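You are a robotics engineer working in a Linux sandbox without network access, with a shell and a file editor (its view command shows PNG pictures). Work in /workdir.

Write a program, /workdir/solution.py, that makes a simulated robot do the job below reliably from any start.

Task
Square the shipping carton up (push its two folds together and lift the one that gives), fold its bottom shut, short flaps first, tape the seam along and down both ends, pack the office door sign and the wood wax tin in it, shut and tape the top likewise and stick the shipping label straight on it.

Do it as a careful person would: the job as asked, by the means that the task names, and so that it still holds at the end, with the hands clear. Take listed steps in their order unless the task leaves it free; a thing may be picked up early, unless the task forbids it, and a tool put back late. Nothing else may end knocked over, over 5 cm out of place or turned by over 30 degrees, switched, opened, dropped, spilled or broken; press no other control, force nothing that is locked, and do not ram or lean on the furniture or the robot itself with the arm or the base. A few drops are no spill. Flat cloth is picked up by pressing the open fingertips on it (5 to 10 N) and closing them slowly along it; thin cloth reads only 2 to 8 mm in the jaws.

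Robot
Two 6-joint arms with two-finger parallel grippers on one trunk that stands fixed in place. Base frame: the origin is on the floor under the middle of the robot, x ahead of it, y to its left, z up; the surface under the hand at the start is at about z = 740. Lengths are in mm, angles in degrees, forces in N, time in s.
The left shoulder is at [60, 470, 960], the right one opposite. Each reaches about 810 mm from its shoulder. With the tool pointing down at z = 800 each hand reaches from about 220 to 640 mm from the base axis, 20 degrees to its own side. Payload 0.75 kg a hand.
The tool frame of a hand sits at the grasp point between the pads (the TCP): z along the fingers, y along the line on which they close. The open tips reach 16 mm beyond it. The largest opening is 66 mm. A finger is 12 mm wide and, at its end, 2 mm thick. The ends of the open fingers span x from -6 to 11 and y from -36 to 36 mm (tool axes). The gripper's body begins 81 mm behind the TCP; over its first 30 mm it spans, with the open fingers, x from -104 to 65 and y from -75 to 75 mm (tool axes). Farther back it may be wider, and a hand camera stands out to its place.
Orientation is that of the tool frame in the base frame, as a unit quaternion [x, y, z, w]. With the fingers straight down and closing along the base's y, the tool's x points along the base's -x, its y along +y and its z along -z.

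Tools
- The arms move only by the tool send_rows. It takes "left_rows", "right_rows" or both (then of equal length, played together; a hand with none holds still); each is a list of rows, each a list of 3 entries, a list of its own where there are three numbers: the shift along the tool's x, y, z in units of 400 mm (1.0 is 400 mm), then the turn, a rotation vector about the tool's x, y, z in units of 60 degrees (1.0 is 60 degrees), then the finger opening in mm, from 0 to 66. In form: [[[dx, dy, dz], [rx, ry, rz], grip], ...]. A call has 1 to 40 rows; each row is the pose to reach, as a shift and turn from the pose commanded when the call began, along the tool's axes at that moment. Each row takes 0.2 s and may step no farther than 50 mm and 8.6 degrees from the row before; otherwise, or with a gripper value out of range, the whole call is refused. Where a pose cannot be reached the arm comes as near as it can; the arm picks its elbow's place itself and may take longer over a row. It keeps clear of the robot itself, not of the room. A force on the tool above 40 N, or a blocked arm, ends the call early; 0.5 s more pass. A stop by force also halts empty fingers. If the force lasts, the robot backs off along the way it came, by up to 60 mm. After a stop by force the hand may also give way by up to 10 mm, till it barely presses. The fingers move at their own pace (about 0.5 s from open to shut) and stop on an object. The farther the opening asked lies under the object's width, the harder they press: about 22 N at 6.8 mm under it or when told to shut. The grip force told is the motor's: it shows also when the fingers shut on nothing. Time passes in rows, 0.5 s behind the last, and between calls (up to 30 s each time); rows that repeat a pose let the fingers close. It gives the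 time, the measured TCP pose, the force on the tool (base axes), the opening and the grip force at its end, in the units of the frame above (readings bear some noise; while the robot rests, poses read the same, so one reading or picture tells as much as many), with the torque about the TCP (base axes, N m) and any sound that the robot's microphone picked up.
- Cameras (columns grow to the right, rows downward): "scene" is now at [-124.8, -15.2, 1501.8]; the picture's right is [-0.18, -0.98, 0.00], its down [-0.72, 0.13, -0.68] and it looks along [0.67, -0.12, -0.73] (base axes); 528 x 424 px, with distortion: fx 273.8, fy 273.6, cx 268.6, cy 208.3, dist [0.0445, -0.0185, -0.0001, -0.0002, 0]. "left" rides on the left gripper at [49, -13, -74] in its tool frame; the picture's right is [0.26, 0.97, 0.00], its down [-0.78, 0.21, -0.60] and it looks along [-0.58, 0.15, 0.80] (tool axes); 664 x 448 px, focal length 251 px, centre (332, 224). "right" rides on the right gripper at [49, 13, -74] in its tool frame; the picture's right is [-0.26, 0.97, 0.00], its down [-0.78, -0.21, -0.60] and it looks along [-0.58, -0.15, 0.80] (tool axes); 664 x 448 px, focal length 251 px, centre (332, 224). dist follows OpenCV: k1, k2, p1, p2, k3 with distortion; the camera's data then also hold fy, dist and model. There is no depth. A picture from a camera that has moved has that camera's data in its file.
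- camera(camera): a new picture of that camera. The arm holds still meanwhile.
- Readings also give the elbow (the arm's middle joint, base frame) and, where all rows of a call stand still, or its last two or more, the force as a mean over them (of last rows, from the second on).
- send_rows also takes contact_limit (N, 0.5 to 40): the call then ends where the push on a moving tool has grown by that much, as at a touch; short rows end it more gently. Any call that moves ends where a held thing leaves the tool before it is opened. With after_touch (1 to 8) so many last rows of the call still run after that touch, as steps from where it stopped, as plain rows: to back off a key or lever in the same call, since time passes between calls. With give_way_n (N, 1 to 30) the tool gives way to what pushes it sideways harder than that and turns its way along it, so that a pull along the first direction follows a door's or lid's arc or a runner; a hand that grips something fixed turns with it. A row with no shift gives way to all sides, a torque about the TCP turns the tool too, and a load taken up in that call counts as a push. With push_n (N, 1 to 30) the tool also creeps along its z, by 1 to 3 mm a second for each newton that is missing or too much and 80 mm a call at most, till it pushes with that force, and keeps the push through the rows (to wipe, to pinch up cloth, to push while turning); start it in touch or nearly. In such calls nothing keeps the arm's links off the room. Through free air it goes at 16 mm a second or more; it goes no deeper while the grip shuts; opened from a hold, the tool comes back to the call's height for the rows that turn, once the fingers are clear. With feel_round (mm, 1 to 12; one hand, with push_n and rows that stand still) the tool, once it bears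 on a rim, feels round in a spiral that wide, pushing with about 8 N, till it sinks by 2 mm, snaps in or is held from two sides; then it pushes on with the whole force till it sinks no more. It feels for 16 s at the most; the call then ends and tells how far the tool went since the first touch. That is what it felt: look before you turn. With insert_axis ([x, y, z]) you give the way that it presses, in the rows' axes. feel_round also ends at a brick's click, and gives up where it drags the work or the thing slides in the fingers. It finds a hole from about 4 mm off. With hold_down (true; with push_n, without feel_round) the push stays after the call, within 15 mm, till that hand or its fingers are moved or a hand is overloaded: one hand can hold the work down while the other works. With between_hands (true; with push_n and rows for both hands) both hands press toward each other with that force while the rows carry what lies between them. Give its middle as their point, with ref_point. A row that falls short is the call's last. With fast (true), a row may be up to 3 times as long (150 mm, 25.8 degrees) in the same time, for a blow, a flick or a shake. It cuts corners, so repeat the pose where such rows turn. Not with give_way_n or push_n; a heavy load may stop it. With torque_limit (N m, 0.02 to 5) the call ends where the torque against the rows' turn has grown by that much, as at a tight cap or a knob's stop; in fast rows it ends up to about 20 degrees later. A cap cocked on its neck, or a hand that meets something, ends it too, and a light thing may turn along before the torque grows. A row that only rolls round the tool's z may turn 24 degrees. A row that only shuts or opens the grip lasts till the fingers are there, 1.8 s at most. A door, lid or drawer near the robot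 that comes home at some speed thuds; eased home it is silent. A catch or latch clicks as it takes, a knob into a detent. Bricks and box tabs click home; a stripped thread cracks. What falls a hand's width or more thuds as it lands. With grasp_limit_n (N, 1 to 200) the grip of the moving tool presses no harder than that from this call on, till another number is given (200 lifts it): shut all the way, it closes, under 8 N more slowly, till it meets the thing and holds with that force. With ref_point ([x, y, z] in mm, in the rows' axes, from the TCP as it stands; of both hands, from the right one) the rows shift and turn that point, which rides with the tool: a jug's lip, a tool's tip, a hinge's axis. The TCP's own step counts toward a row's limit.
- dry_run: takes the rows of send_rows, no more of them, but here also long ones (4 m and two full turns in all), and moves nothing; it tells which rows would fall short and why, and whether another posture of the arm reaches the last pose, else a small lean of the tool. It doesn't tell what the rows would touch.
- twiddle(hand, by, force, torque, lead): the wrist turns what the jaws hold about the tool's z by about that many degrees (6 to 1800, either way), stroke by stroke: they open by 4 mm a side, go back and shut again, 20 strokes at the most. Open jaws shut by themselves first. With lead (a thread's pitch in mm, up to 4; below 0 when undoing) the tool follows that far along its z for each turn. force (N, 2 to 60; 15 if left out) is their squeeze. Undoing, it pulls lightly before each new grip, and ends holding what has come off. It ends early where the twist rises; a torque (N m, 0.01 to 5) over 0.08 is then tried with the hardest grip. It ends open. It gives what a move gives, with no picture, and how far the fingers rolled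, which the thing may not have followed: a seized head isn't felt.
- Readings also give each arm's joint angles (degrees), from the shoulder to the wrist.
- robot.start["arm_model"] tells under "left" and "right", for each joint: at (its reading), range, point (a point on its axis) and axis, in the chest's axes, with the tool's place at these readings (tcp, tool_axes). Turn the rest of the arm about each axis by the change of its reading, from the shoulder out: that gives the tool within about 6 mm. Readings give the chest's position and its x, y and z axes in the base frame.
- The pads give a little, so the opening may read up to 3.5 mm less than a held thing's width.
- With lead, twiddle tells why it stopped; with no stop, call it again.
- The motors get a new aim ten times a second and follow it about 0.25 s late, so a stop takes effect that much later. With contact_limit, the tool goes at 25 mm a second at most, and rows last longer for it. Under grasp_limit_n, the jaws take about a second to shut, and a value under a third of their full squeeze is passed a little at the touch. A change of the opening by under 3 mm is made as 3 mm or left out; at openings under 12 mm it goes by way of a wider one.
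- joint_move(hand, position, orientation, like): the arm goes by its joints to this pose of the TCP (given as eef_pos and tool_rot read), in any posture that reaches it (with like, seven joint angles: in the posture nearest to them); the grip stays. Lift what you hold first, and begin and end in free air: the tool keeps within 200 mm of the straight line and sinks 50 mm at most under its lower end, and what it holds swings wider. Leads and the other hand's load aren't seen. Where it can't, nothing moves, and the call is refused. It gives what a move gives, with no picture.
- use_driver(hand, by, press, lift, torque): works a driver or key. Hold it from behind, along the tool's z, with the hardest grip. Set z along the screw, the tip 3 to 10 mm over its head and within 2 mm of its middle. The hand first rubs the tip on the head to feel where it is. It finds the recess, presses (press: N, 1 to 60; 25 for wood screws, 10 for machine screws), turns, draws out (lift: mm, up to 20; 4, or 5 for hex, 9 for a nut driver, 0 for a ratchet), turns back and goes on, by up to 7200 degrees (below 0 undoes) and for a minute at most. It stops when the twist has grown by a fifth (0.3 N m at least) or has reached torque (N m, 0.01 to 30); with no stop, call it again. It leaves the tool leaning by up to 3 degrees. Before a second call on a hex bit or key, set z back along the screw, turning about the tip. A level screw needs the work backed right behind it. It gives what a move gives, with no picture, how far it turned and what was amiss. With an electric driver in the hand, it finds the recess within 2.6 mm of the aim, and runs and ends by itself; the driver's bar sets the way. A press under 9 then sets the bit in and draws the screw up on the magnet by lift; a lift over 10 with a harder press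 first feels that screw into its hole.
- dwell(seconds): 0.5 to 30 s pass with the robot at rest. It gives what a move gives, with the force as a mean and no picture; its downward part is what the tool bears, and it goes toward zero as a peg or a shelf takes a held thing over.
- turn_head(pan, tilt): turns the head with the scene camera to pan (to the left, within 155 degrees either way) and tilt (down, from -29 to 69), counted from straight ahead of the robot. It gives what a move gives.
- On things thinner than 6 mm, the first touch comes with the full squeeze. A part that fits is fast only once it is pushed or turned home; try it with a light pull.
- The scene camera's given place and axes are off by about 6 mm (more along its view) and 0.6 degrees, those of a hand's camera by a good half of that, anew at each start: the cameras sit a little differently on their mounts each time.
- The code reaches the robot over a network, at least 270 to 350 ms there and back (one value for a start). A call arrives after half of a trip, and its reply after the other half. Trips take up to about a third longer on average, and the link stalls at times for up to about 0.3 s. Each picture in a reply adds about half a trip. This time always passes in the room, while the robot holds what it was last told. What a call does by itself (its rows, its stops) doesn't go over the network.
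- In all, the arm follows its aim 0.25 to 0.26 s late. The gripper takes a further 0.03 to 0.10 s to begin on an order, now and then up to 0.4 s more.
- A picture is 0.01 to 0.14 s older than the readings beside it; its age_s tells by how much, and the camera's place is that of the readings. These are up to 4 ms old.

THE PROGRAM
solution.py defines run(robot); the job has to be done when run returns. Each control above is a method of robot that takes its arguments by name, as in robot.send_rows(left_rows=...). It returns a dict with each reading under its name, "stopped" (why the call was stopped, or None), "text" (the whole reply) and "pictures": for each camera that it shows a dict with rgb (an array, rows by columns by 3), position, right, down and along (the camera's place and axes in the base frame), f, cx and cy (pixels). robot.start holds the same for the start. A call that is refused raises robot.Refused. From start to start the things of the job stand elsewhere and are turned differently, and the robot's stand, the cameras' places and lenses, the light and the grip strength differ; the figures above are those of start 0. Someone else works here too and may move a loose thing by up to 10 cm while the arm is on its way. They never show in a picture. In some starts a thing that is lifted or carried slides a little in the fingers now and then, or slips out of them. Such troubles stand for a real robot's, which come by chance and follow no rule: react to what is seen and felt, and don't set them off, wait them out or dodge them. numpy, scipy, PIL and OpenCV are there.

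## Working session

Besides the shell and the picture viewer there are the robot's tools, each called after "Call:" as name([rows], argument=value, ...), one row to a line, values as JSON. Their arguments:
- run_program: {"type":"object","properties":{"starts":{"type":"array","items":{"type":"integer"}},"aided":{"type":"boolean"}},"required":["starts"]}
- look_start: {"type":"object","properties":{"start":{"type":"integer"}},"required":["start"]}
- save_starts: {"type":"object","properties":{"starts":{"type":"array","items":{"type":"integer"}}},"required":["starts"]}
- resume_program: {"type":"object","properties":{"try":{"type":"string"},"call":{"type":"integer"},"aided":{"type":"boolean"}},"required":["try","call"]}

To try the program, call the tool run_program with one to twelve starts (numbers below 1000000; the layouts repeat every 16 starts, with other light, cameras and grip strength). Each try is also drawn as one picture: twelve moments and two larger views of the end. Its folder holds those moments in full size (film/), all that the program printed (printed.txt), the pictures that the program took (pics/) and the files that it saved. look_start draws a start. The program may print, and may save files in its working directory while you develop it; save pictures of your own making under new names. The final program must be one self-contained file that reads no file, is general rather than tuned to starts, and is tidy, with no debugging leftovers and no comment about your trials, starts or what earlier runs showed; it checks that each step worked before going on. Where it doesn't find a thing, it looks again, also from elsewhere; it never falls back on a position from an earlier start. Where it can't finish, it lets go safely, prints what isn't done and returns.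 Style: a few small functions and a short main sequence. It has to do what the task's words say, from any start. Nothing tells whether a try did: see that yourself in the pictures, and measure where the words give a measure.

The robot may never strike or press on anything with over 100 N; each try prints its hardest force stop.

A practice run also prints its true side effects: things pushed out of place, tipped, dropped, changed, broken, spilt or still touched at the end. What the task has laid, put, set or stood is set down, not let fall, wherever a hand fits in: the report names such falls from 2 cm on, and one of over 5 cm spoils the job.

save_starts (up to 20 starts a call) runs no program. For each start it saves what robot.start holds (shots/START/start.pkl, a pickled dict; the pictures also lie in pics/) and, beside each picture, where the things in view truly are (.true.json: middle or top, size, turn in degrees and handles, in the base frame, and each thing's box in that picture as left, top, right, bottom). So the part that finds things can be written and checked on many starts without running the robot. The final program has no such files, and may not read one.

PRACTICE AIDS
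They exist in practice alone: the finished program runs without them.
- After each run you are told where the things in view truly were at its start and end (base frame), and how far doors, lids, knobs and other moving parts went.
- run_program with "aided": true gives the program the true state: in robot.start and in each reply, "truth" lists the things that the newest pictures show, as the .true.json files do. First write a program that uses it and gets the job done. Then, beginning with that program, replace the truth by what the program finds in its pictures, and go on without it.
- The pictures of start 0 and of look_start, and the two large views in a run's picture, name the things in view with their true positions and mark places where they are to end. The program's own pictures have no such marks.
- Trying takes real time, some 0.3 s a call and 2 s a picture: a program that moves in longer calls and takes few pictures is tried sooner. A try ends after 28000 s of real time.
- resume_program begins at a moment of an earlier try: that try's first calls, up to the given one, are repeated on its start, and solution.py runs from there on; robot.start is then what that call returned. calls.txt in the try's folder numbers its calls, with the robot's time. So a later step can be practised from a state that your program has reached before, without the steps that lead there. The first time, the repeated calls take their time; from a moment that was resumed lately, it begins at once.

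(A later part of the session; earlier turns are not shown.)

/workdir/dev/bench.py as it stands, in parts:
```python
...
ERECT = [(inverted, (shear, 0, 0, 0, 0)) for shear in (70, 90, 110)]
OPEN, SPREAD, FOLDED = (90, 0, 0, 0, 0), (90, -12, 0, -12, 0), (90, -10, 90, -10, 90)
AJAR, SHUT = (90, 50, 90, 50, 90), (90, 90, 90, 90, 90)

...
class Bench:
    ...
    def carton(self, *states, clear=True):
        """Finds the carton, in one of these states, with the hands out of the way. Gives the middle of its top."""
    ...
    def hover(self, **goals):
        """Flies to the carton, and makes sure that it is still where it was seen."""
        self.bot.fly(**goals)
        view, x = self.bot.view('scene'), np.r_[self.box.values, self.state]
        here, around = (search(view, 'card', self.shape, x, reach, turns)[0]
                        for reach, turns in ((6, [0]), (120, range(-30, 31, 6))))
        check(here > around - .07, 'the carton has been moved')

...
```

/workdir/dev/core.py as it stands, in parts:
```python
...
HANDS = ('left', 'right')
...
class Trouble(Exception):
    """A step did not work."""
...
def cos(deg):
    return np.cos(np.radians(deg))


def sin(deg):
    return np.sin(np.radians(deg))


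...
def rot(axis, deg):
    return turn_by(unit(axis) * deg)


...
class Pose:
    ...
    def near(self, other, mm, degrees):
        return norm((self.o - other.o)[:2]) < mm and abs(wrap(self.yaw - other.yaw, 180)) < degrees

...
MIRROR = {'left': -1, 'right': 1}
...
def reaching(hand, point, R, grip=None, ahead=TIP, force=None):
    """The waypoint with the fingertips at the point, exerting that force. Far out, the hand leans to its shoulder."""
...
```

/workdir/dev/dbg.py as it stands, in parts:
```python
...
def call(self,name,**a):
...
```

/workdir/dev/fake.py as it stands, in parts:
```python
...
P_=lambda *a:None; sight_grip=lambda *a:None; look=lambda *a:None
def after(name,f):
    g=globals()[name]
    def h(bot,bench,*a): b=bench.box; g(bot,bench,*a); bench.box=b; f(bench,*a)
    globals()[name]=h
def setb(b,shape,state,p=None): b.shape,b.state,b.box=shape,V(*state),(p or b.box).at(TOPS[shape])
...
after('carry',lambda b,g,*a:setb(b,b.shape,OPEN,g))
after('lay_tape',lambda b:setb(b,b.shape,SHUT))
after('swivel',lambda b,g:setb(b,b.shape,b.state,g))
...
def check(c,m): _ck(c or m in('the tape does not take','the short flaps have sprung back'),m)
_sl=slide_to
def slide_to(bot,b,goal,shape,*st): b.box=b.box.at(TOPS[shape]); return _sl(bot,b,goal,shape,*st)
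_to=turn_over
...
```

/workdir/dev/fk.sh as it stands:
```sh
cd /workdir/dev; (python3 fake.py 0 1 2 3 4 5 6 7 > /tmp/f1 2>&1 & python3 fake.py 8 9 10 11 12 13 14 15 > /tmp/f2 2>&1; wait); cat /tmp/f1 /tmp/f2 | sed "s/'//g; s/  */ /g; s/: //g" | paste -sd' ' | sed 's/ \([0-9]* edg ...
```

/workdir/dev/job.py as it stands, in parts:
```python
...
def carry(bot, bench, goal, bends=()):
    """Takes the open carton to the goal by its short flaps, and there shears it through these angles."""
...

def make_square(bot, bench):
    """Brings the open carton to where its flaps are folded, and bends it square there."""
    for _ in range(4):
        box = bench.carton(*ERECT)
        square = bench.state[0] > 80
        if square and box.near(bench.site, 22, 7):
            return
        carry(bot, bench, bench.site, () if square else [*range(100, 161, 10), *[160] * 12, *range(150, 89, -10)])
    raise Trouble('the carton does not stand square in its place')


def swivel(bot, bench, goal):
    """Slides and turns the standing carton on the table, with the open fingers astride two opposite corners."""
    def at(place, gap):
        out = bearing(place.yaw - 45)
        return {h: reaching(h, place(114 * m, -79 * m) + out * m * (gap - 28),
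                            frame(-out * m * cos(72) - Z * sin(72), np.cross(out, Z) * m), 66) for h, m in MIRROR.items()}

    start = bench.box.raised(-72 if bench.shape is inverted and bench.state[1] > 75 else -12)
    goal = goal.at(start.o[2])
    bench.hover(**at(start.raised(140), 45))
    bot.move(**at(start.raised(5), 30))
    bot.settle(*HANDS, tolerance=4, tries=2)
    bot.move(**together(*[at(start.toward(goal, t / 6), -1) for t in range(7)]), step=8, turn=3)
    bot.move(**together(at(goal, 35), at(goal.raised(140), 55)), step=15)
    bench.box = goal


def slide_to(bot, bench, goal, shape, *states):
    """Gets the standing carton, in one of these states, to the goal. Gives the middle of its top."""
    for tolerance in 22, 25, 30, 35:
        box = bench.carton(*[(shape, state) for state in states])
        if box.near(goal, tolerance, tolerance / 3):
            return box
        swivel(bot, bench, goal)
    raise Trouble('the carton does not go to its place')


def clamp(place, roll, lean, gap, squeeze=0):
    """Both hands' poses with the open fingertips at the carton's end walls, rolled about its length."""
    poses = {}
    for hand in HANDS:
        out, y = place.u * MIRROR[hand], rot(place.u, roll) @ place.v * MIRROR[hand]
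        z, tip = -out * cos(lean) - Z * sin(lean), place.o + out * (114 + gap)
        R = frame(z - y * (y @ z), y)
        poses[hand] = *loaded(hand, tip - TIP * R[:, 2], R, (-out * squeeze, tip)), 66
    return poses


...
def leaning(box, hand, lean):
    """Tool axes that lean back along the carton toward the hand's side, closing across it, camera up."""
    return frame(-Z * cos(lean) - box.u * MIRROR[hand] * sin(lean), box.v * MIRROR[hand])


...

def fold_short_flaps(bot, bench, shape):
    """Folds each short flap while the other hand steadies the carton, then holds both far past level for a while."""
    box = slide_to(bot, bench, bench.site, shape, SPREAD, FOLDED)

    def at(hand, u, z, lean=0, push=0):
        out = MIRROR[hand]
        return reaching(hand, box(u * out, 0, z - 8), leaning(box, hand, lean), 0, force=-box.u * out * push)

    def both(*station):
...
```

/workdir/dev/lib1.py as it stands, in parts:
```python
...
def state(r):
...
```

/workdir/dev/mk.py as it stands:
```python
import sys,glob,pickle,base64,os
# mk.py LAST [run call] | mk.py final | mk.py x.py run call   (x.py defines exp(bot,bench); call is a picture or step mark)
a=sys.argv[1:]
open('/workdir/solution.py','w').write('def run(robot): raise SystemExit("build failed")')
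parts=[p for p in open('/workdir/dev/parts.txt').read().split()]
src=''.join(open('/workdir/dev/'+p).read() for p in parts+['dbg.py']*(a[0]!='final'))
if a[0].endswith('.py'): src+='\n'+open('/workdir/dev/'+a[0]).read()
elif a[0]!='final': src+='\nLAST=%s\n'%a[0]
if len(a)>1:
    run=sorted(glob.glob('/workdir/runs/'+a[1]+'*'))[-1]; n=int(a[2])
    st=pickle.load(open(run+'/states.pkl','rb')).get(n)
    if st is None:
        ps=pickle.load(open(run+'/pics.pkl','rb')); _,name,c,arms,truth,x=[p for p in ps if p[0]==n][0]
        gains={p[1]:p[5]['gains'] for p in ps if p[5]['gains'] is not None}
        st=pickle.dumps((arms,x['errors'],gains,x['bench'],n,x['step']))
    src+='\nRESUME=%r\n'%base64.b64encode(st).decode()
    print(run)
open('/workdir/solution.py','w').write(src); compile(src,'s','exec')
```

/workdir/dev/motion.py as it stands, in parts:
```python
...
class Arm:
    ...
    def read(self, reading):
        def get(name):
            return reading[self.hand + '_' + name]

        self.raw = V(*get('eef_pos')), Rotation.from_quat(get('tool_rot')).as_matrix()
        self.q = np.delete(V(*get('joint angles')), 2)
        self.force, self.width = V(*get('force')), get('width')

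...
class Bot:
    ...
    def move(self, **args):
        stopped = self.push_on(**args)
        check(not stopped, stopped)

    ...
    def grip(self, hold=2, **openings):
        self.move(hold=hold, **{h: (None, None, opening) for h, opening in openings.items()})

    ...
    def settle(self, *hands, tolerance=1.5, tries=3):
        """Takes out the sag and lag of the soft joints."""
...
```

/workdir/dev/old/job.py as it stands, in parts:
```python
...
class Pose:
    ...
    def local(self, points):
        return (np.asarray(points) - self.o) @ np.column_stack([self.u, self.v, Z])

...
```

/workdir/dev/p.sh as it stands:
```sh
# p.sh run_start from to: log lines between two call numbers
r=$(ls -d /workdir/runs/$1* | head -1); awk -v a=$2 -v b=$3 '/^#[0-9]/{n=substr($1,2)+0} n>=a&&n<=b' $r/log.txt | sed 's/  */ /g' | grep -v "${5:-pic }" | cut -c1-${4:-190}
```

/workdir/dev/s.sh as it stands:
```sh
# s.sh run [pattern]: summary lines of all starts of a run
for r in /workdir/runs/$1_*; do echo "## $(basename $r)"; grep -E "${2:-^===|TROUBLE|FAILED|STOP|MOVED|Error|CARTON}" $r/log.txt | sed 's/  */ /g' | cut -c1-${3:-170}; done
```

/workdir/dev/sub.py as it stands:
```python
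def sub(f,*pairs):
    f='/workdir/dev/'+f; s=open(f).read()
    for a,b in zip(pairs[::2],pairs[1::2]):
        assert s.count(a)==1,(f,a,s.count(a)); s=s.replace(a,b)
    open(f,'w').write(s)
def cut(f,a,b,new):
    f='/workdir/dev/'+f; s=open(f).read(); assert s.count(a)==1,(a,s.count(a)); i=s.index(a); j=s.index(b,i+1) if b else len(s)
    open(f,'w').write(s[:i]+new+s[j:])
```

```bash
cd /workdir; for s in 0 13 15; do awk '/^=== 6/{f=1} /TROUBLE/{if(f)exit} f' runs/075_start$s/log.txt | sed 's/  */ /g; s/fold_short_flaps//' | grep -v "pic " | cut -c1-190; done; sh dev/s.sh 075 "^=== [3-6]|TROUB|STOP|MOVED" 90 | tr '\n' ' '
```

```text
=== 6 fold its short bottom flaps #204 455s
#205 460s carton L[307 181 1080] e[2 -4 -9] F[1 -3 1] w0 R[245 -428 1074] e[1 1 -2] F[2 0 2] w0 Bbf=-7 Btf=1 C[384 -19 866] y137 t90 fbf=-8 lw=94
#206 466s carton L[248 402 1072] e[1 -1 0] F[1 -1 2] w0 R[228 -490 1068] e[-2 0 -2] F[1 0 1] w0 Bbf=-7 C[384 -19 866] y137 t90 lw=94
#207 468s carton L[241 430 1069] e[1 0 -1] F[0 -1 2] w0 R[228 -490 1068] e[-2 0 -2] F[1 0 2] w0 Bbf=-7 C[384 -19 866] y137 t90 lw=94
 CARTON inverted 0.88 [331 -84 -44 94 -8 2 -6 -1] err [-1 -9 -1] Bbf=-7 C[384 -19 866] y137 t90 lw=94
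#209 473s swivel L[305 77 1053] e[1 3 -11] F[-3 3 -2] w66 R[358 -247 1058] e[-1 -5 -7] F[-3 -2 -1] w66 Bbf=-7 Btf=1 C[384 -19 866] y137 t90 fbf=-8 lw=94
#211 476s swivel L[307 60 923] e[3 2 -7] F[0 0 1] w66 R[361 -230 928] e[2 -3 -1] F[2 1 2] w66 Bbf=-7 Btf=1 C[384 -19 866] y137 t90 fbf=-8 lw=94
#212 477s swivel L[304 59 922] e[0 0 -7] F[2 -2 -1] w66 Bbf=-7 Btf=1 C[384 -19 866] y137 t90 fbf=-8 lw=94
#213 478s swivel L[302 59 927] e[-2 1 -3] F[2 -3 -1] w66 Bbf=-7 Btf=1 C[384 -19 866] y137 t90 fbf=-8 lw=94
#214 480s swivel L[293 20 929] e[-3 3 5] F[0 2 1] w66 R[379 -198 919] e[-4 -1 -5] F[-4 -2 3] w66 Bbf=-3 C[388 -19 867] y147 t90 fbf=-6 ftf=2 lw=84
#215 484s swivel L[283 70 1057] e[-4 -2 -7] F[0 0 -2] w66 R[393 -250 1047] e[0 1 -17] F[0 0 -2] w66 Bbf=-4 C[388 -19 866] y147 t90 fbf=-6 ftf=2 lw=84
#216 489s carton L[240 426 1068] e[0 -4 -2] F[1 -1 1] w66 R[238 -478 1068] e[1 1 -2] F[2 0 2] w66 Bbf=-4 C[388 -19 866] y147 t90 lw=84
#217 490s carton L[240 427 1067] e[0 -3 -3] F[1 -1 1] w66 R[230 -491 1068] e[0 -1 -2] F[1 -1 2] w66 Bbf=-4 C[388 -19 866] y147 t90 lw=84
 CARTON inverted 0.87 [336 -86 -33 84 -4 2 -6 -1] err [-11 -2 0] Bbf=-4 C[388 -19 866] y147 t90 lw=84
#219 497s  L[226 233 1058] e[-1 4 -7] F[-1 2 -2] w0 R[421 -226 1051] e[-1 -4 -9] F[-5 -3 -2] w0 Bbf=-4 C[388 -19 866] y147 t90 fbf=-6 ftf=2 lw=84
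#220 503s  L[213 30 1049] e[0 3 -10] F[-2 4 -2] w0 R[462 -171 1049] e[2 -3 -10] F[-6 -3 -2] w0 Bbf=-4 C[388 -19 866] y147 t90 fbf=-6 ftf=2 lw=84
#221 504s  L[211 -3 1048] e[0 2 -10] F[-1 5 -3] w0 R[462 -170 1049] e[1 -2 -9] F[-4 -2 -3] w0 Bbf=-4 C[388 -19 866] y147 t90 fbf=-6 ftf=2 lw=84
#223 507s  L[213 -1 928] e[4 3 -8] F[0 -2 1] w0 R[464 -168 981] e[3 0 -4] F[0 1 2] w0 Bbf=-4 C[388 -19 866] y147 t90 fbf=-6 ftf=2 lw=84
#224 508s  L[209 -2 928] e[0 2 -8] F[0 -1 -1] w0 R[461 -168 973] e[0 0 -11] F[6 4 1] w0 Bbf=-4 C[388 -19 866] y147 t90 fbf=-6 ftf=2 lw=84
#225 512s  L[228 -18 933] e[-9 0 -5] F[-4 5 -1] w0 R[401 -131 935] e[8 -8 1] F[4 0 4] w0 Bbf=-6 C[390 8 866] y178 t90 fbf=-6 lbf=10 lw=48 rbf=3
#226 516s  L[210 -10 978] e[-8 -1 -7] F[-1 1 -1] w0 R[454 -166 929] e[-5 0 1] F[0 1 2] w0 Bbf=-6 C[380 16 866] y177 t90 fbf=-6 lbf=1 lw=67 rbf=1
#227 520s  L[268 -53 935] e[-11 -4 1] F[-4 6 1] w0 R[432 -152 916] e[-3 -3 -13] F[7 2 -1] w0 Bbf=-7 C[415 -23 866] y-172 t90 fbf=-6 lbf=4 lw=45 rbf=10
#228 524s  R[409 -136 983] e[1 -2 -12] F[4 2 1] w0 Bbf=-4 C[427 -48 860] y-160 t71 fbf=-6 lbf=1 lw=35 rbf=2
#229 526s  R[392 -128 926] e[0 -4 -9] F[4 2 2] w0 Bbf=-4 C[426 -29 857] y-149 t68 fbf=-6 ftf=2 lbf=1 lw=26 rbf=4
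#230 529s  L[259 -44 890] e[2 -1 6] F[0 5 6] w0 R[396 -118 912] e[-18 22 25] F[-11 -1 29] w0 Bbf=5 C[433 -30 856] y-150 t72 fbf=-7 ftf=9 lbf=1 ltf=-7 lw=18 rbf=-8
 depth 25.23141588258204
#232 542s  L[248 -35 1052] e[-2 -5 -17] F[0 -1 -1] w0 R[420 -144 1062] e[-3 -1 -7] F[-6 -4 -3] w0 Bbf=-1 C[419 6 787] y-158 t20 fbf=-6 ftf=2 lbf=1 ltf=-1 lw=52 rbf=2
=== 6 fold its short bottom flaps #157 357s
#158 363s carton L[347 181 1080] e[2 -2 -9] F[3 -2 1] w0 R[254 -433 1074] e[-1 1 -2] F[0 0 1] w0 Bbf=-7 Btf=1 C[451 -32 866] y136 t90 fbf=-8 lw=94
#159 369s carton L[252 403 1070] e[1 -1 -2] F[2 -1 1] w0 R[230 -488 1069] e[0 2 -1] F[1 0 1] w0 Bbf=-7 C[451 -32 866] y136 t90
#160 370s carton L[240 429 1068] e[0 -1 -2] F[1 -1 1] w0 R[229 -488 1068] e[-1 2 -2] F[1 1 1] w0 Bbf=-7 C[451 -32 866] y136 t90
 CARTON inverted 0.88 [406 -92 -44 94 -8 0 -7 -1] err [8 -5 0] Bbf=-7 C[451 -32 866] y136 t90
#162 377s swivel L[381 68 1053] e[1 2 -11] F[-4 4 -1] w66 R[433 -253 1056] e[0 -3 -8] F[-3 -1 -2] w66 Bbf=-7 Btf=1 C[451 -32 866] y136 t90 fbf=-8 lw=94
#164 379s swivel L[381 54 923] e[1 3 -6] F[1 0 1] w66 R[435 -238 927] e[1 -3 -3] F[0 1 1] w66 Bbf=-7 Btf=1 C[451 -32 866] y136 t90 fbf=-8 lw=94
#165 380s swivel L[378 53 922] e[-1 2 -7] F[-1 1 0] w66 R[433 -234 925] e[-1 1 -4] F[2 0 1] w66 Bbf=-7 Btf=1 C[451 -32 866] y136 t90 fbf=-8 lw=94
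#166 381s swivel L[378 51 926] e[-2 0 -3] F[0 2 -2] w66 R[432 -233 925] e[-2 2 -5] F[3 1 -1] w66 Bbf=-7 Btf=1 C[451 -32 866] y136 t90 fbf=-8 lw=94
#167 384s swivel L[368 15 925] e[5 -1 1] F[4 -2 3] w66 R[445 -196 922] e[-6 1 -2] F[-3 -1 1] w66 Bbf=-6 Btf=1 C[454 -32 868] y146 t90 fbf=-6 ftf=-2 lw=82
#168 388s swivel L[351 65 1055] e[-2 -6 -10] F[0 0 -2] w66 R[459 -248 1052] e[-1 3 -13] F[0 0 -1] w66 Bbf=-6 Btf=1 C[457 -32 866] y146 t90 fbf=-6 ftf=-1 lw=82
#169 393s carton L[239 427 1068] e[-1 -3 -2] F[1 -2 1] w66 R[231 -490 1069] e[1 0 -1] F[1 1 1] w66 Bbf=-6 C[457 -32 866] y146 t90
 CARTON inverted 0.86 [412 -92 -34 83 -8 0 -6 -2] err [-2 4 0] Bbf=-6 C[457 -32 866] y146 t90
#171 400s  L[260 230 1057] e[-2 3 -7] F[-2 2 -1] w0 R[491 -223 1049] e[-1 -4 -11] F[-5 -2 -2] w0 Bbf=-6 Btf=1 C[457 -32 866] y146 t90 fbf=-6 ftf=-1 lw=82
#172 406s  L[286 25 1050] e[1 3 -10] F[-2 4 -1] w0 R[533 -179 1046] e[1 -2 -13] F[-5 -2 -2] w0 Bbf=-6 Btf=1 C[457 -32 866] y146 t90 fbf=-6 ftf=-1 lw=82
#173 408s  L[290 -6 1049] e[2 3 -10] F[-4 6 -3] w0 R[533 -179 1046] e[1 -2 -12] F[-5 -2 -2] w0 Bbf=-6 Btf=1 C[457 -32 866] y146 t90 fbf=-6 ftf=-1 lw=82
#175 410s  L[287 -5 923] e[1 3 -14] F[2 -3 0] w0 R[533 -179 973] e[-1 -3 -11] F[-6 -3 -2] w0 Bbf=-6 Btf=1 C[457 -32 866] y146 t90 fbf=-6 ftf=-1 lw=82
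#176 411s  L[284 -7 923] e[-2 1 -14] F[1 -1 -2] w0 R[535 -177 978] e[1 -1 -7] F[-6 -3 -2] w0 Bbf=-6 Btf=1 C[457 -32 866] y146 t90 fbf=-6 ftf=-1 lw=82
#177 416s  L[306 -22 934] e[-7 0 -3] F[-4 5 0] w0 R[473 -130 934] e[4 -1 -1] F[3 1 1] w0 Bbf=-6 C[435 -10 866] y-174 t90 fbf=-6 lbf=3 lw=42 rbf=2
#178 420s  L[290 -15 983] e[-4 -2 -2] F[-3 4 -2] w0 R[530 -171 927] e[-3 3 -1] F[-5 -2 0] w0 Bbf=-5 C[419 -5 866] y179 t90 fbf=-6 lbf=1 lw=65 rbf=1
#179 424s  L[350 -56 938] e[-5 -4 4] F[-1 1 3] w0 R[510 -155 926] e[1 -1 -2] F[-4 -3 0] w0 Bbf=-5 C[478 -48 866] y-174 t90 fbf=-4 lbf=2 lw=42 rbf=2
#180 427s  R[489 -143 978] e[6 -3 -17] F[2 0 -2] w0 Bbf=-5 C[478 -51 867] y-175 t90 fbf=-5 lbf=7 lw=36 rbf=6
#181 430s  R[477 -132 950] e[9 -2 16] F[3 0 14] w0 Bbf=-14 C[476 -53 866] y-170 t90 fbf=-11 lbf=14 lw=26 rbf=1
#182 433s  L[337 -48 894] e[3 -1 10] F[-4 6 8] w0 R[492 -138 919] e[2 11 32] F[-2 1 27] w0 Bbf=-22 Btf=2 C[469 -51 866] y-172 t90 fbf=-18 lbf=21 ltf=-1 lw=32 rbf=1
 depth 17.79499285843906
#184 446s  L[322 -40 1042] e[-3 -8 -26] F[0 -1 -4] w0 R[497 -147 1054] e[2 4 -15] F[0 0 -1] w0 Bbf=-13 Btf=1 C[424 -48 994] y-175 t89 fbf=-16 lbf=12 ltf=-1 lw=52 rbf=2
=== 6 fold its short bottom flaps #147 319s
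#148 324s carton L[306 180 1080] e[0 -3 -9] F[2 -3 2] w0 R[244 -429 1075] e[0 1 -2] F[2 1 3] w0 Bbf=-7 C[383 -31 866] y136 t90 fbf=-8 lw=94
#149 330s carton L[248 401 1071] e[0 -1 -1] F[1 -1 2] w0 R[230 -489 1068] e[0 1 -2] F[1 0 2] w0 Bbf=-7 C[383 -31 866] y136 t90 lw=94
#150 331s carton L[241 429 1069] e[1 -1 -1] F[2 -1 2] w0 R[230 -489 1068] e[0 1 -2] F[1 0 1] w0 Bbf=-7 C[383 -31 866] y136 t90 lw=94
 CARTON inverted 0.90 [332 -87 -43 94 -8 1 -6 -1] err [2 0 1] Bbf=-7 C[383 -31 866] y136 t90 lw=94
#152 337s swivel L[303 75 1054] e[0 5 -10] F[-3 3 -2] w66 R[362 -248 1055] e[0 -3 -10] F[-2 -2 -1] w66 Bbf=-7 C[383 -31 866] y136 t90 fbf=-8 lw=94
#154 339s swivel L[305 58 926] e[1 3 -3] F[0 -1 1] w66 R[364 -232 927] e[3 -2 -2] F[0 0 2] w66 Bbf=-7 C[383 -31 866] y136 t90 fbf=-8 lw=94
#155 340s swivel L[303 57 925] e[0 1 -4] F[0 0 1] w66 R[361 -230 926] e[0 0 -4] F[2 -1 1] w66 Bbf=-7 C[383 -31 866] y136 t90 fbf=-8 lw=94
#156 341s swivel L[302 56 925] e[-1 1 -4] F[-2 0 -1] w66 Bbf=-7 C[383 -31 866] y136 t90 fbf=-8 lw=94
#157 344s swivel L[296 18 921] e[0 2 -3] F[-1 3 0] w66 R[376 -195 921] e[-7 1 -3] F[-5 -2 4] w66 Bbf=-1 Btf=-1 C[390 -33 869] y145 t90 fbf=-6 ftf=3 lw=85
#158 348s swivel L[284 67 1050] e[-2 -4 -14] F[0 0 -3] w66 R[388 -248 1050] e[-5 4 -14] F[-2 1 -2] w66 Bbf=-4 Btf=-1 C[390 -31 866] y146 t90 fbf=-6 ftf=2 lw=85
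#159 352s carton L[240 429 1068] e[0 -1 -2] F[2 -1 2] w66 R[239 -478 1068] e[2 2 -2] F[1 0 2] w66 Bbf=-4 Btf=-1 C[390 -31 866] y146 t90 lw=85
#160 354s carton L[240 429 1067] e[0 -1 -3] F[1 -1 1] w66 R[231 -489 1069] e[1 1 -1] F[1 1 3] w66 Bbf=-4 C[390 -31 866] y146 t90 lw=85
 CARTON inverted 0.91 [338 -88 -34 85 -4 0 -7 0] err [-9 7 0] Bbf=-4 C[390 -31 866] y146 t90 lw=85
#162 360s  L[227 233 1057] e[-1 4 -7] F[0 2 -2] w0 R[422 -228 1050] e[0 -3 -10] F[-5 -2 -2] w0 Bbf=-4 Btf=-1 C[390 -31 866] y146 t90 fbf=-6 ftf=2 lw=85
#163 366s  L[218 30 1050] e[2 3 -10] F[-2 5 -2] w0 R[463 -175 1048] e[2 -3 -10] F[-5 -3 -2] w0 Bbf=-4 Btf=-1 C[390 -31 866] y146 t90 fbf=-6 ftf=2 lw=85
#164 368s  L[215 -2 1048] e[1 2 -11] F[-2 7 -3] w0 R[463 -174 1049] e[1 -2 -10] F[-6 -3 -2] w0 Bbf=-4 Btf=-1 C[390 -31 866] y146 t90 fbf=-6 ftf=2 lw=85
#166 370s  L[215 -3 928] e[2 1 -8] F[0 -3 0] w0 R[464 -174 972] e[2 -2 -13] F[5 2 2] w0 Bbf=-4 Btf=-1 C[390 -31 866] y146 t90 fbf=-6 ftf=2 lw=85
#167 371s  L[214 -3 927] e[0 1 -9] F[2 -3 -1] w0 R[462 -172 972] e[0 -1 -13] F[3 2 -1] w0 Bbf=-4 Btf=-1 C[390 -31 866] y146 t90 fbf=-6 ftf=2 lw=85
#168 376s  L[233 -15 935] e[-7 3 -2] F[-2 6 0] w0 R[399 -131 937] e[5 -4 2] F[3 0 3] w0 Bbf=-5 C[398 -3 866] y175 t90 fbf=-6 lbf=9 lw=47 rbf=3
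#169 379s  L[216 -7 978] e[-5 2 -7] F[-2 5 -2] w0 R[455 -167 931] e[-5 3 3] F[1 1 1] w0 Bbf=-6 C[380 10 866] y176 t90 fbf=-6 lbf=1 lw=67 rbf=1
#170 384s  L[274 -52 939] e[-8 -2 5] F[-2 4 4] w0 R[434 -153 919] e[-2 -1 -9] F[5 2 0] w0 Bbf=-6 C[423 -26 866] y-178 t90 fbf=-6 lbf=4 lw=49 rbf=12
#171 386s  R[421 -145 987] e[12 -8 -8] F[10 3 2] w0 Bbf=-10 C[428 -34 869] y-177 t89 fbf=-6 lbf=1 lw=38 rbf=14
#172 389s  R[399 -130 939] e[5 -4 4] F[3 1 2] w0 Bbf=-7 C[410 -50 866] y-168 t90 fbf=-6 lbf=7 lw=21 rbf=4
#173 392s  L[267 -47 903] e[7 -4 19] F[3 -4 16] w0 R[411 -135 901] e[-4 9 15] F[-2 0 15] w0 Bbf=-9 C[397 -43 866] y-161 t90 fbf=-10 lbf=2 lw=23 rbf=1
 depth 33.62593518106996
#175 405s  L[253 -33 1051] e[0 -3 -18] F[0 1 -2] w0 R[421 -144 1067] e[-3 2 -2] F[-6 -4 -3] w0 Bbf=-5 Btf=1 C[371 -18 866] y-172 t90 fbf=-5 lw=53 rbf=1
## 075_start0 === 3 open the carton #85 170s === 4 square it up #180 387s === 5 spread its long bottom flaps #195 431s === 6 fold its short bottom flaps #204 455s *** TROUBLE the short flaps do not go down *** TROUBLE the carton is not as it should be ## 075_start11 === 3 open the carton #66 125s === 4 square it up #115 244s === 5 spread its long bottom flaps #130 287s === 6 fold its short bottom flaps #139 312s *** TROUBLE the short flaps do not go down *** TROUBLE the carton is not as it should be ## 075_start13 === 3 open the carton #84 168s === 4 square it up #133 287s === 5 spread its long bottom flaps #148 331s === 6 fold its short bottom flaps #157 357s *** TROUBLE the short flaps do not go down *** TROUBLE the carton is not as it should be ## 075_start15 === 3 open the carton #77 140s === 4 square it up #123 252s === 5 spread its long bottom flaps #138 294s === 6 fold its short bottom flaps #147 319s *** TROUBLE the short flaps do not go down ***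 TROUBLE the carton is not as it should be ## 075_start4 === 3 open the carton #78 155s === 4 square it up #126 275s === 5 spread its long bottom flaps #141 319s === 6 fold its short bottom flaps #150 344s *** TROUBLE the short flaps do not go down *** TROUBLE the carton is not as it should be ## 075_start8 === 3 open the carton #82 157s === 4 square it up #142 296s === 5 spread its long bottom flaps #157 341s === 6 fold its short bottom flaps #166 365s *** TROUBLE the short flaps do not go down *** TROUBLE the carton is not as it should be 
```

```bash
cd /workdir; grep -n "def fold_short_flaps" -A32 runs/068_start0/solution.py 2>/dev/null | head -50; ls runs/068_start0; for s in 0 8 13 15; do echo "## $s"; awk '/^=== 5/{f=1} /^=== 6/{f=0} f' runs/068_start$s/log.txt | sed 's/  */ /g; s/fold_short_flaps//' | grep "fold_short\|^#[0-9]* [0-9]*s  L\|TROUB" | cut -c1-170 | head -12; done
```

```text
1215:def fold_short_flaps(bot, bench):
1216-    """Holds both short flaps far past level for a while, so that they spring back no higher than level."""
1217-    box = bench.box
1218-
1219-    def at(u, z, lean=0, push=0):
1220-        return {h: reaching(h, box(u * MIRROR[h], 0, z - 8), leaning(box, h, lean), 0, force=-box.u * MIRROR[h] * push)
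1221-                for h in HANDS}
1222-
1223-    arc = [(112 - 56 * sin(a) + 7 * cos(a), 56 * cos(a) + 4 * sin(a), 12 - a / 7, push)
1224-           for a, push in ((0, 2), (30, 5), (45, 4), (60, 2))]
1225-    bench.hover(**at(146, 130, 12))
1226-    bot.move(**at(146, 58, 12))
1227-    bot.settle(*HANDS, tolerance=4, tries=1)
1228-    bot.move(**together(*[at(*p) for p in arc + [(65, 17, 1, 1), (72, -10), (76, -30), (83, -43, -3, -4)]]), step=8)
1229-    bot.call('dwell', seconds=9)
1230-    P_('   depth', [box.local(arm.tip) for arm in bot.arms.values()])
1231-    bot.move(**together(at(78, -30), at(80, 60), at(100, 140, 12)), step=20)
1232-
1233-
1234-def shut_long_flaps(bot, bench):
1235-    """Folds both long flaps down and leaves the left hand pressing on both, astride the seam."""
1236-    box = bench.box
1237-    bench.hover(**on_long_flaps(box, -20, 1, 135))
1238-    bot.move(**together(on_long_flaps(box, -35, 1, 105), on_long_flaps(box, -46, 1, 70)))
1239-    bot.settle(*HANDS, tolerance=4, tries=1)
1240-    folding = (-20, 2), (0, 4), (20, 6), (40, 6), (60, 6), (80, 4), (102, 0)
1241-    bot.move(**together(*[on_long_flaps(box, a, 1, push=push) for a, push in folding]), step=7, hold=2)
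1242-    R = leaning(box, 'left', 38)
1243-    bot.move(left=[reaching('left', box(-42, 20, 6), R), reaching('left', box(-55, 0, 6), R, 44)], step=6, hold=1)
1244-    bot.settle('left', tolerance=3, tries=2)
1245-    bot.move(left=reaching('left', box(-55, 0, -3), R, force=-Z * 14), step=6)
1246-    bot.move(right=reaching('right', box(90, -30, 120), leaning(box, 'right', 38)))
1247-    bot.rest('right')
calls.txt
film
film.png
log.txt
p002_left.png
p003_right.png
p007_scene.png
p011_left.png
p012_right.png
p015_left.png
p016_right.png
p018_left.png
p019_right.png
p023_left.png
p024_right.png
p027_left.png
p028_right.png
p031_left.png
p032_right.png
p035_left.png
p036_right.png
p041_left.png
p042_right.png
p045_scene.png
p047_scene.png
p048_scene.png
p049_scene.png
p050_scene.png
p052_left.png
p067_scene.png
p068_scene.png
p070_left.png
p085_scene.png
p086_scene.png
p088_scene.png
p098_scene.png
p100_scene.png
p110_scene.png
p112_scene.png
p122_scene.png
p124_scene.png
p132_scene.png
p134_scene.png
p152_scene.png
p154_scene.png
p174_scene.png
p176_scene.png
p196_scene.png
p199_scene.png
p213_scene.png
p214_scene.png
p217_scene.png
p228_scene.png
p229_scene.png
p230_scene.png
p234_scene.png
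p242_scene.png
p246_scene.png
p255_scene.png
p259_scene.png
p269_scene.png
p270_scene.png
p273_right.png
p284_right.png
p285_scene.png
p316_right.png
p317_scene.png
p326_scene.png
p329_right.png
p333_scene.png
p334_scene.png
p338_scene.png
p350_scene.png
p354_scene.png
pics
pics.pkl
printed.txt
solution.py
states.pkl
## 0
#243 568s  L[230 246 1057] e[-1 4 -8] F[-1 1 -2] w0 R[412 -233 1053] e[0 -3 -8] F[-4 -2 -2] w0 Bbf=-8 Btf=1 C[384 -24 866] y138 t90 fbf=-8 lbf=1 lw=93
#244 574s  L[223 59 1050] e[0 4 -10] F[-1 4 -1] w0 R[441 -193 1050] e[1 -3 -9] F[-4 -2 -2] w0 Bbf=-8 Btf=1 C[384 -24 866] y138 t90 fbf=-8 lbf=1 lw=93
#245 576s  L[223 15 1047] e[2 2 -11] F[-1 5 -2] w0 R[441 -192 1050] e[1 -2 -8] F[-4 -3 -2] w0 Bbf=-8 Btf=1 C[384 -24 866] y138 t90 fbf=-8 lbf=1 lw=93
#247 578s  L[222 12 982] e[1 -1 -5] F[1 0 2] w0 R[441 -192 969] e[0 -2 -17] F[5 3 1] w0 Bbf=-8 Btf=1 C[384 -24 866] y138 t90 fbf=-8 lbf=1 lw=93
#248 580s  L[221 13 980] e[1 1 -7] F[1 -3 1] w0 R[441 -191 978] e[0 -1 -9] F[5 3 0] w0 Bbf=-8 Btf=1 C[384 -24 866] y138 t90 fbf=-8 lbf=1 lw=93
#249 586s  L[270 -31 884] e[7 3 0] F[3 -2 2] w0 R[389 -142 894] e[-11 12 8] F[-1 3 4] w0 Bbf=-8 Btf=1 C[384 -25 866] y138 t90 fbf=-8 lbf=143 lw=91 rbf=149
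#251 599s  L[256 -19 1055] e[1 0 -14] F[3 -7 3] w0 R[404 -156 1067] e[-3 3 -1] F[-5 -3 -4] w0 Bbf=-7 Btf=1 C[381 -22 866] y138 t90 fbf=-8 lbf=88 lw=91 rbf=92
## 8
## 13
#304 738s  L[260 254 1059] e[-1 5 -6] F[-1 2 -1] w0 R[462 -243 1050] e[-1 -4 -10] F[-4 -2 -2] w0 Bbf=-7 C[443 -36 866] y135 t90 fbf=-8 lw=92
#305 745s  L[284 71 1049] e[1 3 -11] F[-2 4 -1] w0 R[499 -203 1049] e[-1 -2 -10] F[-5 -3 -4] w0 Bbf=-7 C[443 -36 866] y135 t90 fbf=-8 lw=92
#306 747s  L[291 14 1049] e[1 2 -10] F[-2 5 -3] w0 R[499 -202 1049] e[0 -2 -9] F[-4 -3 -2] w0 Bbf=-7 C[443 -36 866] y135 t90 fbf=-8 lw=92
#308 749s  L[291 12 973] e[2 1 -14] F[1 -2 1] w0 R[502 -202 981] e[1 -3 -6] F[-1 0 1] w0 Bbf=-7 C[443 -36 866] y135 t90 fbf=-8 lw=92
#309 750s  L[289 13 974] e[-1 1 -12] F[1 -3 -1] w0 R[500 -200 980] e[-1 -1 -7] F[-2 -1 -1] w0 Bbf=-7 C[443 -36 866] y135 t90 fbf=-8 lw=92
#310 757s  L[350 -30 910] e[20 5 26] F[6 -2 18] w0 R[459 -148 905] e[-4 15 18] F[0 2 17] w0 Bbf=-7 Btf=11 C[373 -14 862] y144 t89 fbf=-22 ftf=-22 lbf=4 lw=88 rbf=22
#312 770s  L[323 -21 1051] e[1 -1 -17] F[1 -2 -2] w0 R[466 -165 1063] e[-1 3 -5] F[-6 -3 -3] w0 Bbf=-7 C[379 -6 865] y144 t90 fbf=-11 ftf=-12 lbf=6 lw=88 rbf=22
*** TROUBLE stopped in row 19 (left hand): the arm was blocked (hand on something outside); the commanded pose is now the measured one
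#347 874s  L[284 166 1053] e[-1 6 -8] F[0 3 -1] w0 R[448 -178 1049] e[0 -3 -10] F[-4 -2 -2] w0 Bbf=-8 Btf=1 C[432 1 866] y120 t90 fbf=-8 ftf=-10 lbf=5 lw=97 rbf=21
#348 876s  L[299 90 1049] e[0 -1 0] F[-3 4 -1] w0 R[448 -178 1049] e[0 0 0] F[-5 -3 -2] w0 STOP ut of reach Bbf=-8 Btf=1 C[432 1 866] y120 t90 fbf=-8 ftf=-10 lbf=5 lw=97 
*** TROUBLE a pose is out of reach
## 15
#235 538s  L[233 247 1058] e[-1 5 -7] F[-1 3 -2] w0 R[414 -235 1051] e[-2 -3 -9] F[-4 -3 -3] w0 Bbf=-7 Btf=1 C[387 -36 866] y137 t90 fbf=-8 lw=93
#236 544s  L[228 57 1050] e[1 3 -10] F[-1 4 -2] w0 R[445 -196 1049] e[0 -3 -10] F[-4 -2 -2] w0 Bbf=-7 Btf=1 C[387 -36 866] y137 t90 fbf=-8 lw=93
#237 546s  L[227 14 1047] e[1 3 -11] F[-2 5 -2] w0 R[445 -196 1049] e[0 -3 -10] F[-3 -3 -2] w0 Bbf=-7 Btf=1 C[387 -36 866] y137 t90 fbf=-8 lw=93
#239 548s  L[227 11 982] e[1 0 -4] F[1 -1 2] w0 R[446 -195 976] e[1 -2 -11] F[3 2 1] w0 Bbf=-7 Btf=1 C[387 -36 866] y137 t90 fbf=-8 lw=93
#240 549s  L[227 11 982] e[1 0 -5] F[1 0 0] w0 R[446 -194 979] e[1 -2 -8] F[3 2 0] w0 Bbf=-7 Btf=1 C[387 -36 866] y137 t90 fbf=-8 lw=93
#241 555s  L[274 -34 883] e[6 2 -1] F[1 1 2] w0 R[393 -144 893] e[-11 12 6] F[-1 2 3] w0 Bbf=-7 C[388 -35 866] y137 t90 fbf=-8 lbf=150 lw=92 rbf=150
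#243 568s  L[263 -24 1053] e[3 -3 -16] F[3 -7 3] w0 R[408 -159 1067] e[-3 3 -1] F[-4 -3 -2] w0 Bbf=-7 C[385 -33 866] y137 t90 fbf=-8 lbf=92 lw=92 rbf=92
```

```bash
cd /workdir/dev; cat > a.py <<'E'
from sub import *
cut('job.py','def make_square(','def swivel','')
cut('job.py','def slide_to(','def clamp','''def bring(bot, bench, goal, shape, *states):
    """Gets the standing carton, in one of these states, square and to the goal. Gives the middle of its top."""
    for tolerance in 22, 25, 30, 35:
        box = bench.carton(*[(shape, state) for state in states])
        square, tube = bench.state[0] > 80, shape is inverted and max(bench.state[2::2]) < 30
        if square and box.near(goal, tolerance, 13 if tube else tolerance / 3):
            return box
        if tube:
            carry(bot, bench, goal, () if square else [*range(100, 161, 10), *[160] * 12, *range(150, 89, -10)])
        else:
            swivel(bot, bench, goal)
    raise Trouble('the carton does not stand square in its place')


def make_square(bot, bench):
    bring(bot, bench, bench.site, inverted, SKEW, OPEN)


''')
cut('job.py','def fold_short_flaps(','def shut_long_flaps','''def fold_short_flap(bot, bench, hand, other):
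    """Folds the short flap on the hand's side far past level and holds it there, since it springs back.

    The other hand holds a long flap. The push starts close to that one, or the tube would go out of square.
    """
    box, out = bench.box, MIRROR[hand]

    def hold(height, grip):
        axes = rot(box.u, -10 * out) @ leaning(box, other, 15)
        return reaching(other, box(-70 * out, 85 * out, 44) - axes[:, 2] * height, axes, grip, 0)

    def at(u, v, z, lean=0, push=0):
        return reaching(hand, box(u * out, v * out, z - 8), leaning(box, hand, lean), 0, force=-box.u * out * push)

    arc = [at(112 - radius * sin(a) + 7 * cos(a), v, radius * cos(a) + 4 * sin(a), 13 - a / 8, push) for a, radius, v, push
           in ((0, 58, 56, 2), (30, 58, 56, 4), (50, 56, 46, 3), (70, 52, 25, 1), (88, 46, 4, 0))]
    bench.hover(**{hand: at(146, 56, 130, 12), other: hold(85, 48)})
    bot.move(**{hand: at(146, 56, 62, 12), other: hold(0, 48)})
    bot.settle(*HANDS, tolerance=4, tries=2)
    bot.grip(**{other: 0}, hold=3)
    check(bot.arms[other].width > 1.5, 'the long flap was missed')
    bot.move(**{hand: arc + [at(72, 0, -10), at(76, 0, -30), at(83, 0, -43, -3, -4)]}, step=8)
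    bot.call('dwell', seconds=9)
    depth = -box.local(bot.arms[hand].tip)[2]
    P_('   depth', depth)
    bot.move(**{hand: [at(78, 0, -30), at(80, 0, 60), at(100, 0, 140, 12)]}, step=20)
    bot.grip(**{other: 40})
    bot.move(**{other: hold(100, 40)})
    check(depth > 38, 'a short flap does not go down')


def fold_short_flaps(bot, bench, shape):
    for hands, states in (HANDS[::-1], (SKEW, SPREAD, HALF, FOLDED)), (HANDS, (HALF, FOLDED)):
        bring(bot, bench, bench.site, shape, *states)
        fold_short_flap(bot, bench, *hands)
    bench.carton((shape, SPREAD), (shape, HALF), (shape, FOLDED))
    check(min(bench.state[2::2]) > 60, 'the short flaps have sprung back')


''')
s=open('job.py').read().replace('slide_to(','bring('); open('job.py','w').write(s)
sub('bench.py','''OPEN, SPREAD, FOLDED = (90, 0, 0, 0, 0), (90, -12, 0, -12, 0), (90, -10, 90, -10, 90)
AJAR, SHUT = (90, 50, 90, 50, 90), (90, 90, 90, 90, 90)''','''SKEW, OPEN, SPREAD, HALF = (65, 0, 0, 0, 0), (90, 0, 0, 0, 0), (90, -10, 0, -10, 0), (90, -8, 90, -8, 0)
FOLDED, AJAR, SHUT = (90, -8, 90, -8, 90), (90, 50, 90, 50, 90), (90, 90, 90, 90, 90)''')
sub('fake.py','''_sl=slide_to
def slide_to(''','''_sl=bring
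def bring(''',"after('lay_tape'","after('fold_short_flap',lambda b,*a:setb(b,b.shape,FOLDED))\nafter('lay_tape'")
E
python3 a.py; sh fk.sh; cd ..; python3 dev/mk.py 99 075_start13 157
```

```text
0 edge 236.0  1080s set_down:l=3(straight@757)
1 edge 244.0  1077s set_down:l=3(straight@757)
2 edge 226.0  1090s set_down:l=3(straight@757)
3 edge 274.0  1090s pick_up:l=4(q1+@761) set_down:l=3(straight@758)
4 edge 236.0  1077s set_down:l=3(straight@757)
5 edge 272.0  1090s set_down:l=3(straight@757)
6 edge 320.0  1084s pick_up:l=4(q1+@760) set_down:l=3(straight@757)
7 edge 234.0  1080s set_down:l=3(straight@757)
8 edge 288.0  1075s set_down:l=3(straight@757) take_gun:r=-5(straight@807) lay_tape:r=3(q5-@1044) return_gun:r=-4(straight@859) tape_shut:r=4(straight@914)
9 edge 226.0  1077s set_down:l=3(straight@757) take_gun:r=2(straight@823)
10 edge 298.0  1085s set_down:l=3(straight@758)
11 edge 230.0  1045s 
12 edge 232.0  1071s set_down:l=3(straight@758)
13 edge 328.0  1092s set_down:l=3(straight@757) take_gun:r=3(straight@762) lay_tape:r=2(reach@1002)
14 edge 222.0  1080s set_down:l=3(straight@758)
15 edge 224.0  1073s set_down:l=3(straight@757)
/workdir/runs/075_start13
```

Call:
resume_program(try="075_start13", call=157, aided=true)

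```text
start 13: the program ran to its end; ended at 458 s after 34 calls; force stops 0; side effects: none; picture: runs/076_start13/film.png
truly, at the start (base frame, mm): shipping carton middle [469.0, -147.0, 742.0], turned -75.0 degrees; office door sign middle [474.0, 88.0, 752.0], turned 19.0 degrees; shipping carton inside top [426.0, -158.0, 818.0], turned -75.0 degrees; wood wax tin middle [444.0, 184.0, 753.0], turned 113.0 degrees; shipping label middle [640.0, 133.0, 815.0], turned -108.0 degrees; shipping carton left bottom flap middle [378.0, -135.0, 748.0], turned to 0.0 degrees (shut 90.0, open 0.0); shipping carton front bottom flap middle [383.0, -170.0, 742.0], turned to 0.0 degrees (shut 90.0, open 0.0); shipping carton left wall middle [460.0, -113.0, 748.0], turned to 2.0 degrees (shut 90.0, open 0.0); shipping carton back bottom flap middle [421.0, -315.0, 751.0], turned to 0.0 degrees (shut 90.0, open 0.0); shipping carton left top flap middle [542.0, -92.0, 748.0], turned to 0.0 degrees (shut 90.0, open 0.0); shipping carton front top flap middle [555.0, -125.0, 742.0], turned to 0.0 degrees (shut 90.0, open 0.0); shipping carton back wall middle [507.0, -292.0, 751.0], turned to 178.0 degrees (shut 90.0, open 0.0); shipping carton back top flap middle [593.0, -270.0, 751.0], turned to 0.0 degrees (shut 90.0, open 0.0)
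truly, at the end (base frame, mm): shipping carton middle [451.0, -32.0, 866.0], turned 136.0 degrees; office door sign middle [559.0, 331.0, 752.0], turned 0.0 degrees; shipping carton inside top [398.0, -87.0, 911.0], turned 136.0 degrees; wood wax tin middle [395.0, 330.0, 753.0], turned 151.0 degrees; shipping label middle [640.0, 133.0, 815.0], turned -108.0 degrees; shipping carton back bottom flap middle [349.0, -153.0, 955.0], turned to -7.3 degrees (shut 90.0, open 0.0); shipping carton back wall middle [352.0, -149.0, 866.0], turned to 85.9 degrees (shut 90.0, open 0.0); shipping carton left bottom flap middle [482.0, -168.0, 951.0], turned to -0.1 degrees (shut 90.0, open 0.0)
truly, parts that move: shipping carton left bottom flap turns from 90 (shut) to 0 (open) degrees: 0 at the start, -3.1 to 0.9 on the way, -0.1 at the end; shipping carton front bottom flap turns from 90 (shut) to 0 (open) degrees: 0 at the start, -20.6 to 1 on the way, -7.8 at the end; shipping carton left wall turns from 90 (shut) to 0 (open) degrees: 2 at the start, 2 to 135 on the way, 94.1 at the end; shipping carton back bottom flap turns from 90 (shut) to 0 (open) degrees: 0 at the start, -19.8 to 0 on the way, -7.3 at the end; shipping carton left top flap turns from 90 (shut) to 0 (open) degrees: 0 at the start, 0 to 0 on the way, 0 at the end; shipping carton front top flap turns from 90 (shut) to 0 (open) degrees: 0 at the start, -1.1 to 1.6 on the way, -0.7 at the end; shipping carton back wall turns from 90 (shut) to 0 (open) degrees: 178 at the start, 45 to 178 on the way, 85.9 at the end; shipping carton back top flap turns from 90 (shut) to 0 (open) degrees: 0 at the start, 0 to 2.9 on the way, 1.2 at the end
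Trouble: a pose is out of reach
Trouble: a pose is out of reach
FAILED at fold its short bottom flaps
step 6 457s
```

```bash
cd /workdir; sh dev/p.sh 076_start13 157 176 150 | cut -c1-230; grep "!" runs/076_start13/log.txt | head -3
```

```text
#158 363s carton L[347 181 1080] e[2 -2 -9] F[2 -2 0] w0 R[254 -433 1074] e[-1 1 -2] F[1 0 2] w0 Bbf=-7 Btf=1 C[451 -32 866] y136 t90 fbf=-8 lw=94
#159 369s carton L[252 403 1070] e[1 -1 -2] F[2 -1 1] w0 R[230 -488 1069] e[0 2 -1] F[1 1 1] w0 Bbf=-7 C[451 -32 866] y136 t90
#160 370s carton L[240 429 1068] e[0 -1 -2] F[1 -2 2] w0 R[229 -488 1068] e[-1 2 -2] F[1 1 1] w0 Bbf=-7 C[451 -32 866] y136 t90
 CARTON inverted 0.88 [407 -92 -44 94 -9 0 -7 -1] err [9 -5 0] Bbf=-7 C[451 -32 866] y136 t90
#162 378s fold_short_flap L[313 265 1052] e[-1 4 -7] F[-2 1 -1] w48 R[538 -173 1045] e[1 -3 -13] F[-5 -3 -3] w0 Bbf=-7 Btf=1 C[451 -32 866] y136 t90 f
#163 385s fold_short_flap L[391 93 1039] e[1 3 -10] F[-2 3 -2] w48 R[549 -161 1046] e[1 -1 -12] F[-5 -4 -2] w0 Bbf=-7 C[451 -32 866] y136 t90 fbf=-8 l
#164 387s fold_short_flap L[411 44 1036] e[0 1 -10] F[-4 5 -3] w48 R[549 -160 1046] e[1 -1 -12] F[-5 -2 -1] w0 Bbf=-7 C[451 -32 866] y136 t90 fbf=-8 l
#166 389s fold_short_flap L[416 18 959] e[0 0 -6] F[0 0 1] w48 R[550 -161 979] e[0 -3 -11] F[-4 -3 -1] w0 Bbf=-7 Btf=1 C[451 -32 866] y136 t90 fbf=-8 
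 ! left hand out of reach, approached as far as the arm can: row 1 (row 1: joint 6 at its end (1 is at the shoulder); short by 6.0 mm and 2.0 degrees)
#167 390s fold_short_flap L[416 18 958] e[1 -1 5] F[-1 1 1] w48 R[550 -158 986] e[0 3 8] F[-7 -3 -1] w0 STOP ut of reach Bbf=-7 Btf=1 C[451 -32 866] y
*** TROUBLE a pose is out of reach
#168 392s back_off L[415 17 958] e[0 -1 5] F[0 1 1] w48 Bbf=-7 Btf=1 C[451 -32 866] y136 t90 fbf=-8 lw=94
#169 394s back_off L[411 24 1028] e[-3 -3 -2] F[-4 3 -2] w48 Bbf=-7 Btf=1 C[451 -32 866] y136 t90 fbf=-8 lw=94
#170 396s back_off R[551 -158 987] e[2 4 9] F[3 1 1] w30 Bbf=-7 Btf=1 C[451 -32 866] y136 t90 fbf=-8 lw=94
#171 397s back_off R[549 -162 1029] e[0 8 -1] F[8 3 2] w30 Bbf=-7 Btf=1 C[451 -32 866] y136 t90 fbf=-8 lw=94
#174 406s withdraw L[333 206 1039] e[-1 -2 -9] F[3 -2 2] w48 R[241 -479 1066] e[1 0 -2] F[1 1 1] w30 Bbf=-7 Btf=1 C[451 -32 866] y136 t90 fbf=-8 lw=94
#175 413s withdraw L[256 390 1064] e[0 -2 -3] F[2 0 1] w48 R[230 -490 1066] e[0 0 -4] F[1 1 1] w30 Bbf=-7 C[451 -32 866] y136 t90
#176 415s withdraw L[240 430 1067] e[0 0 -3] F[1 -1 1] w48 R[230 -491 1066] e[0 -1 -4] F[1 1 -1] w30 Bbf=-7 C[451 -32 866] y136 t90
   ! left hand out of reach, approached as far as the arm can: row 1 (row 1: joint 6 at its end (1 is at the shoulder); short by 6.0 mm and 2.0 degrees)
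   ! left hand out of reach, approached as far as the arm can: row 2 (row 2: joint 6 at its end (1 is at the shoulder); short by 29.0 mm and 1.0 degrees)
```

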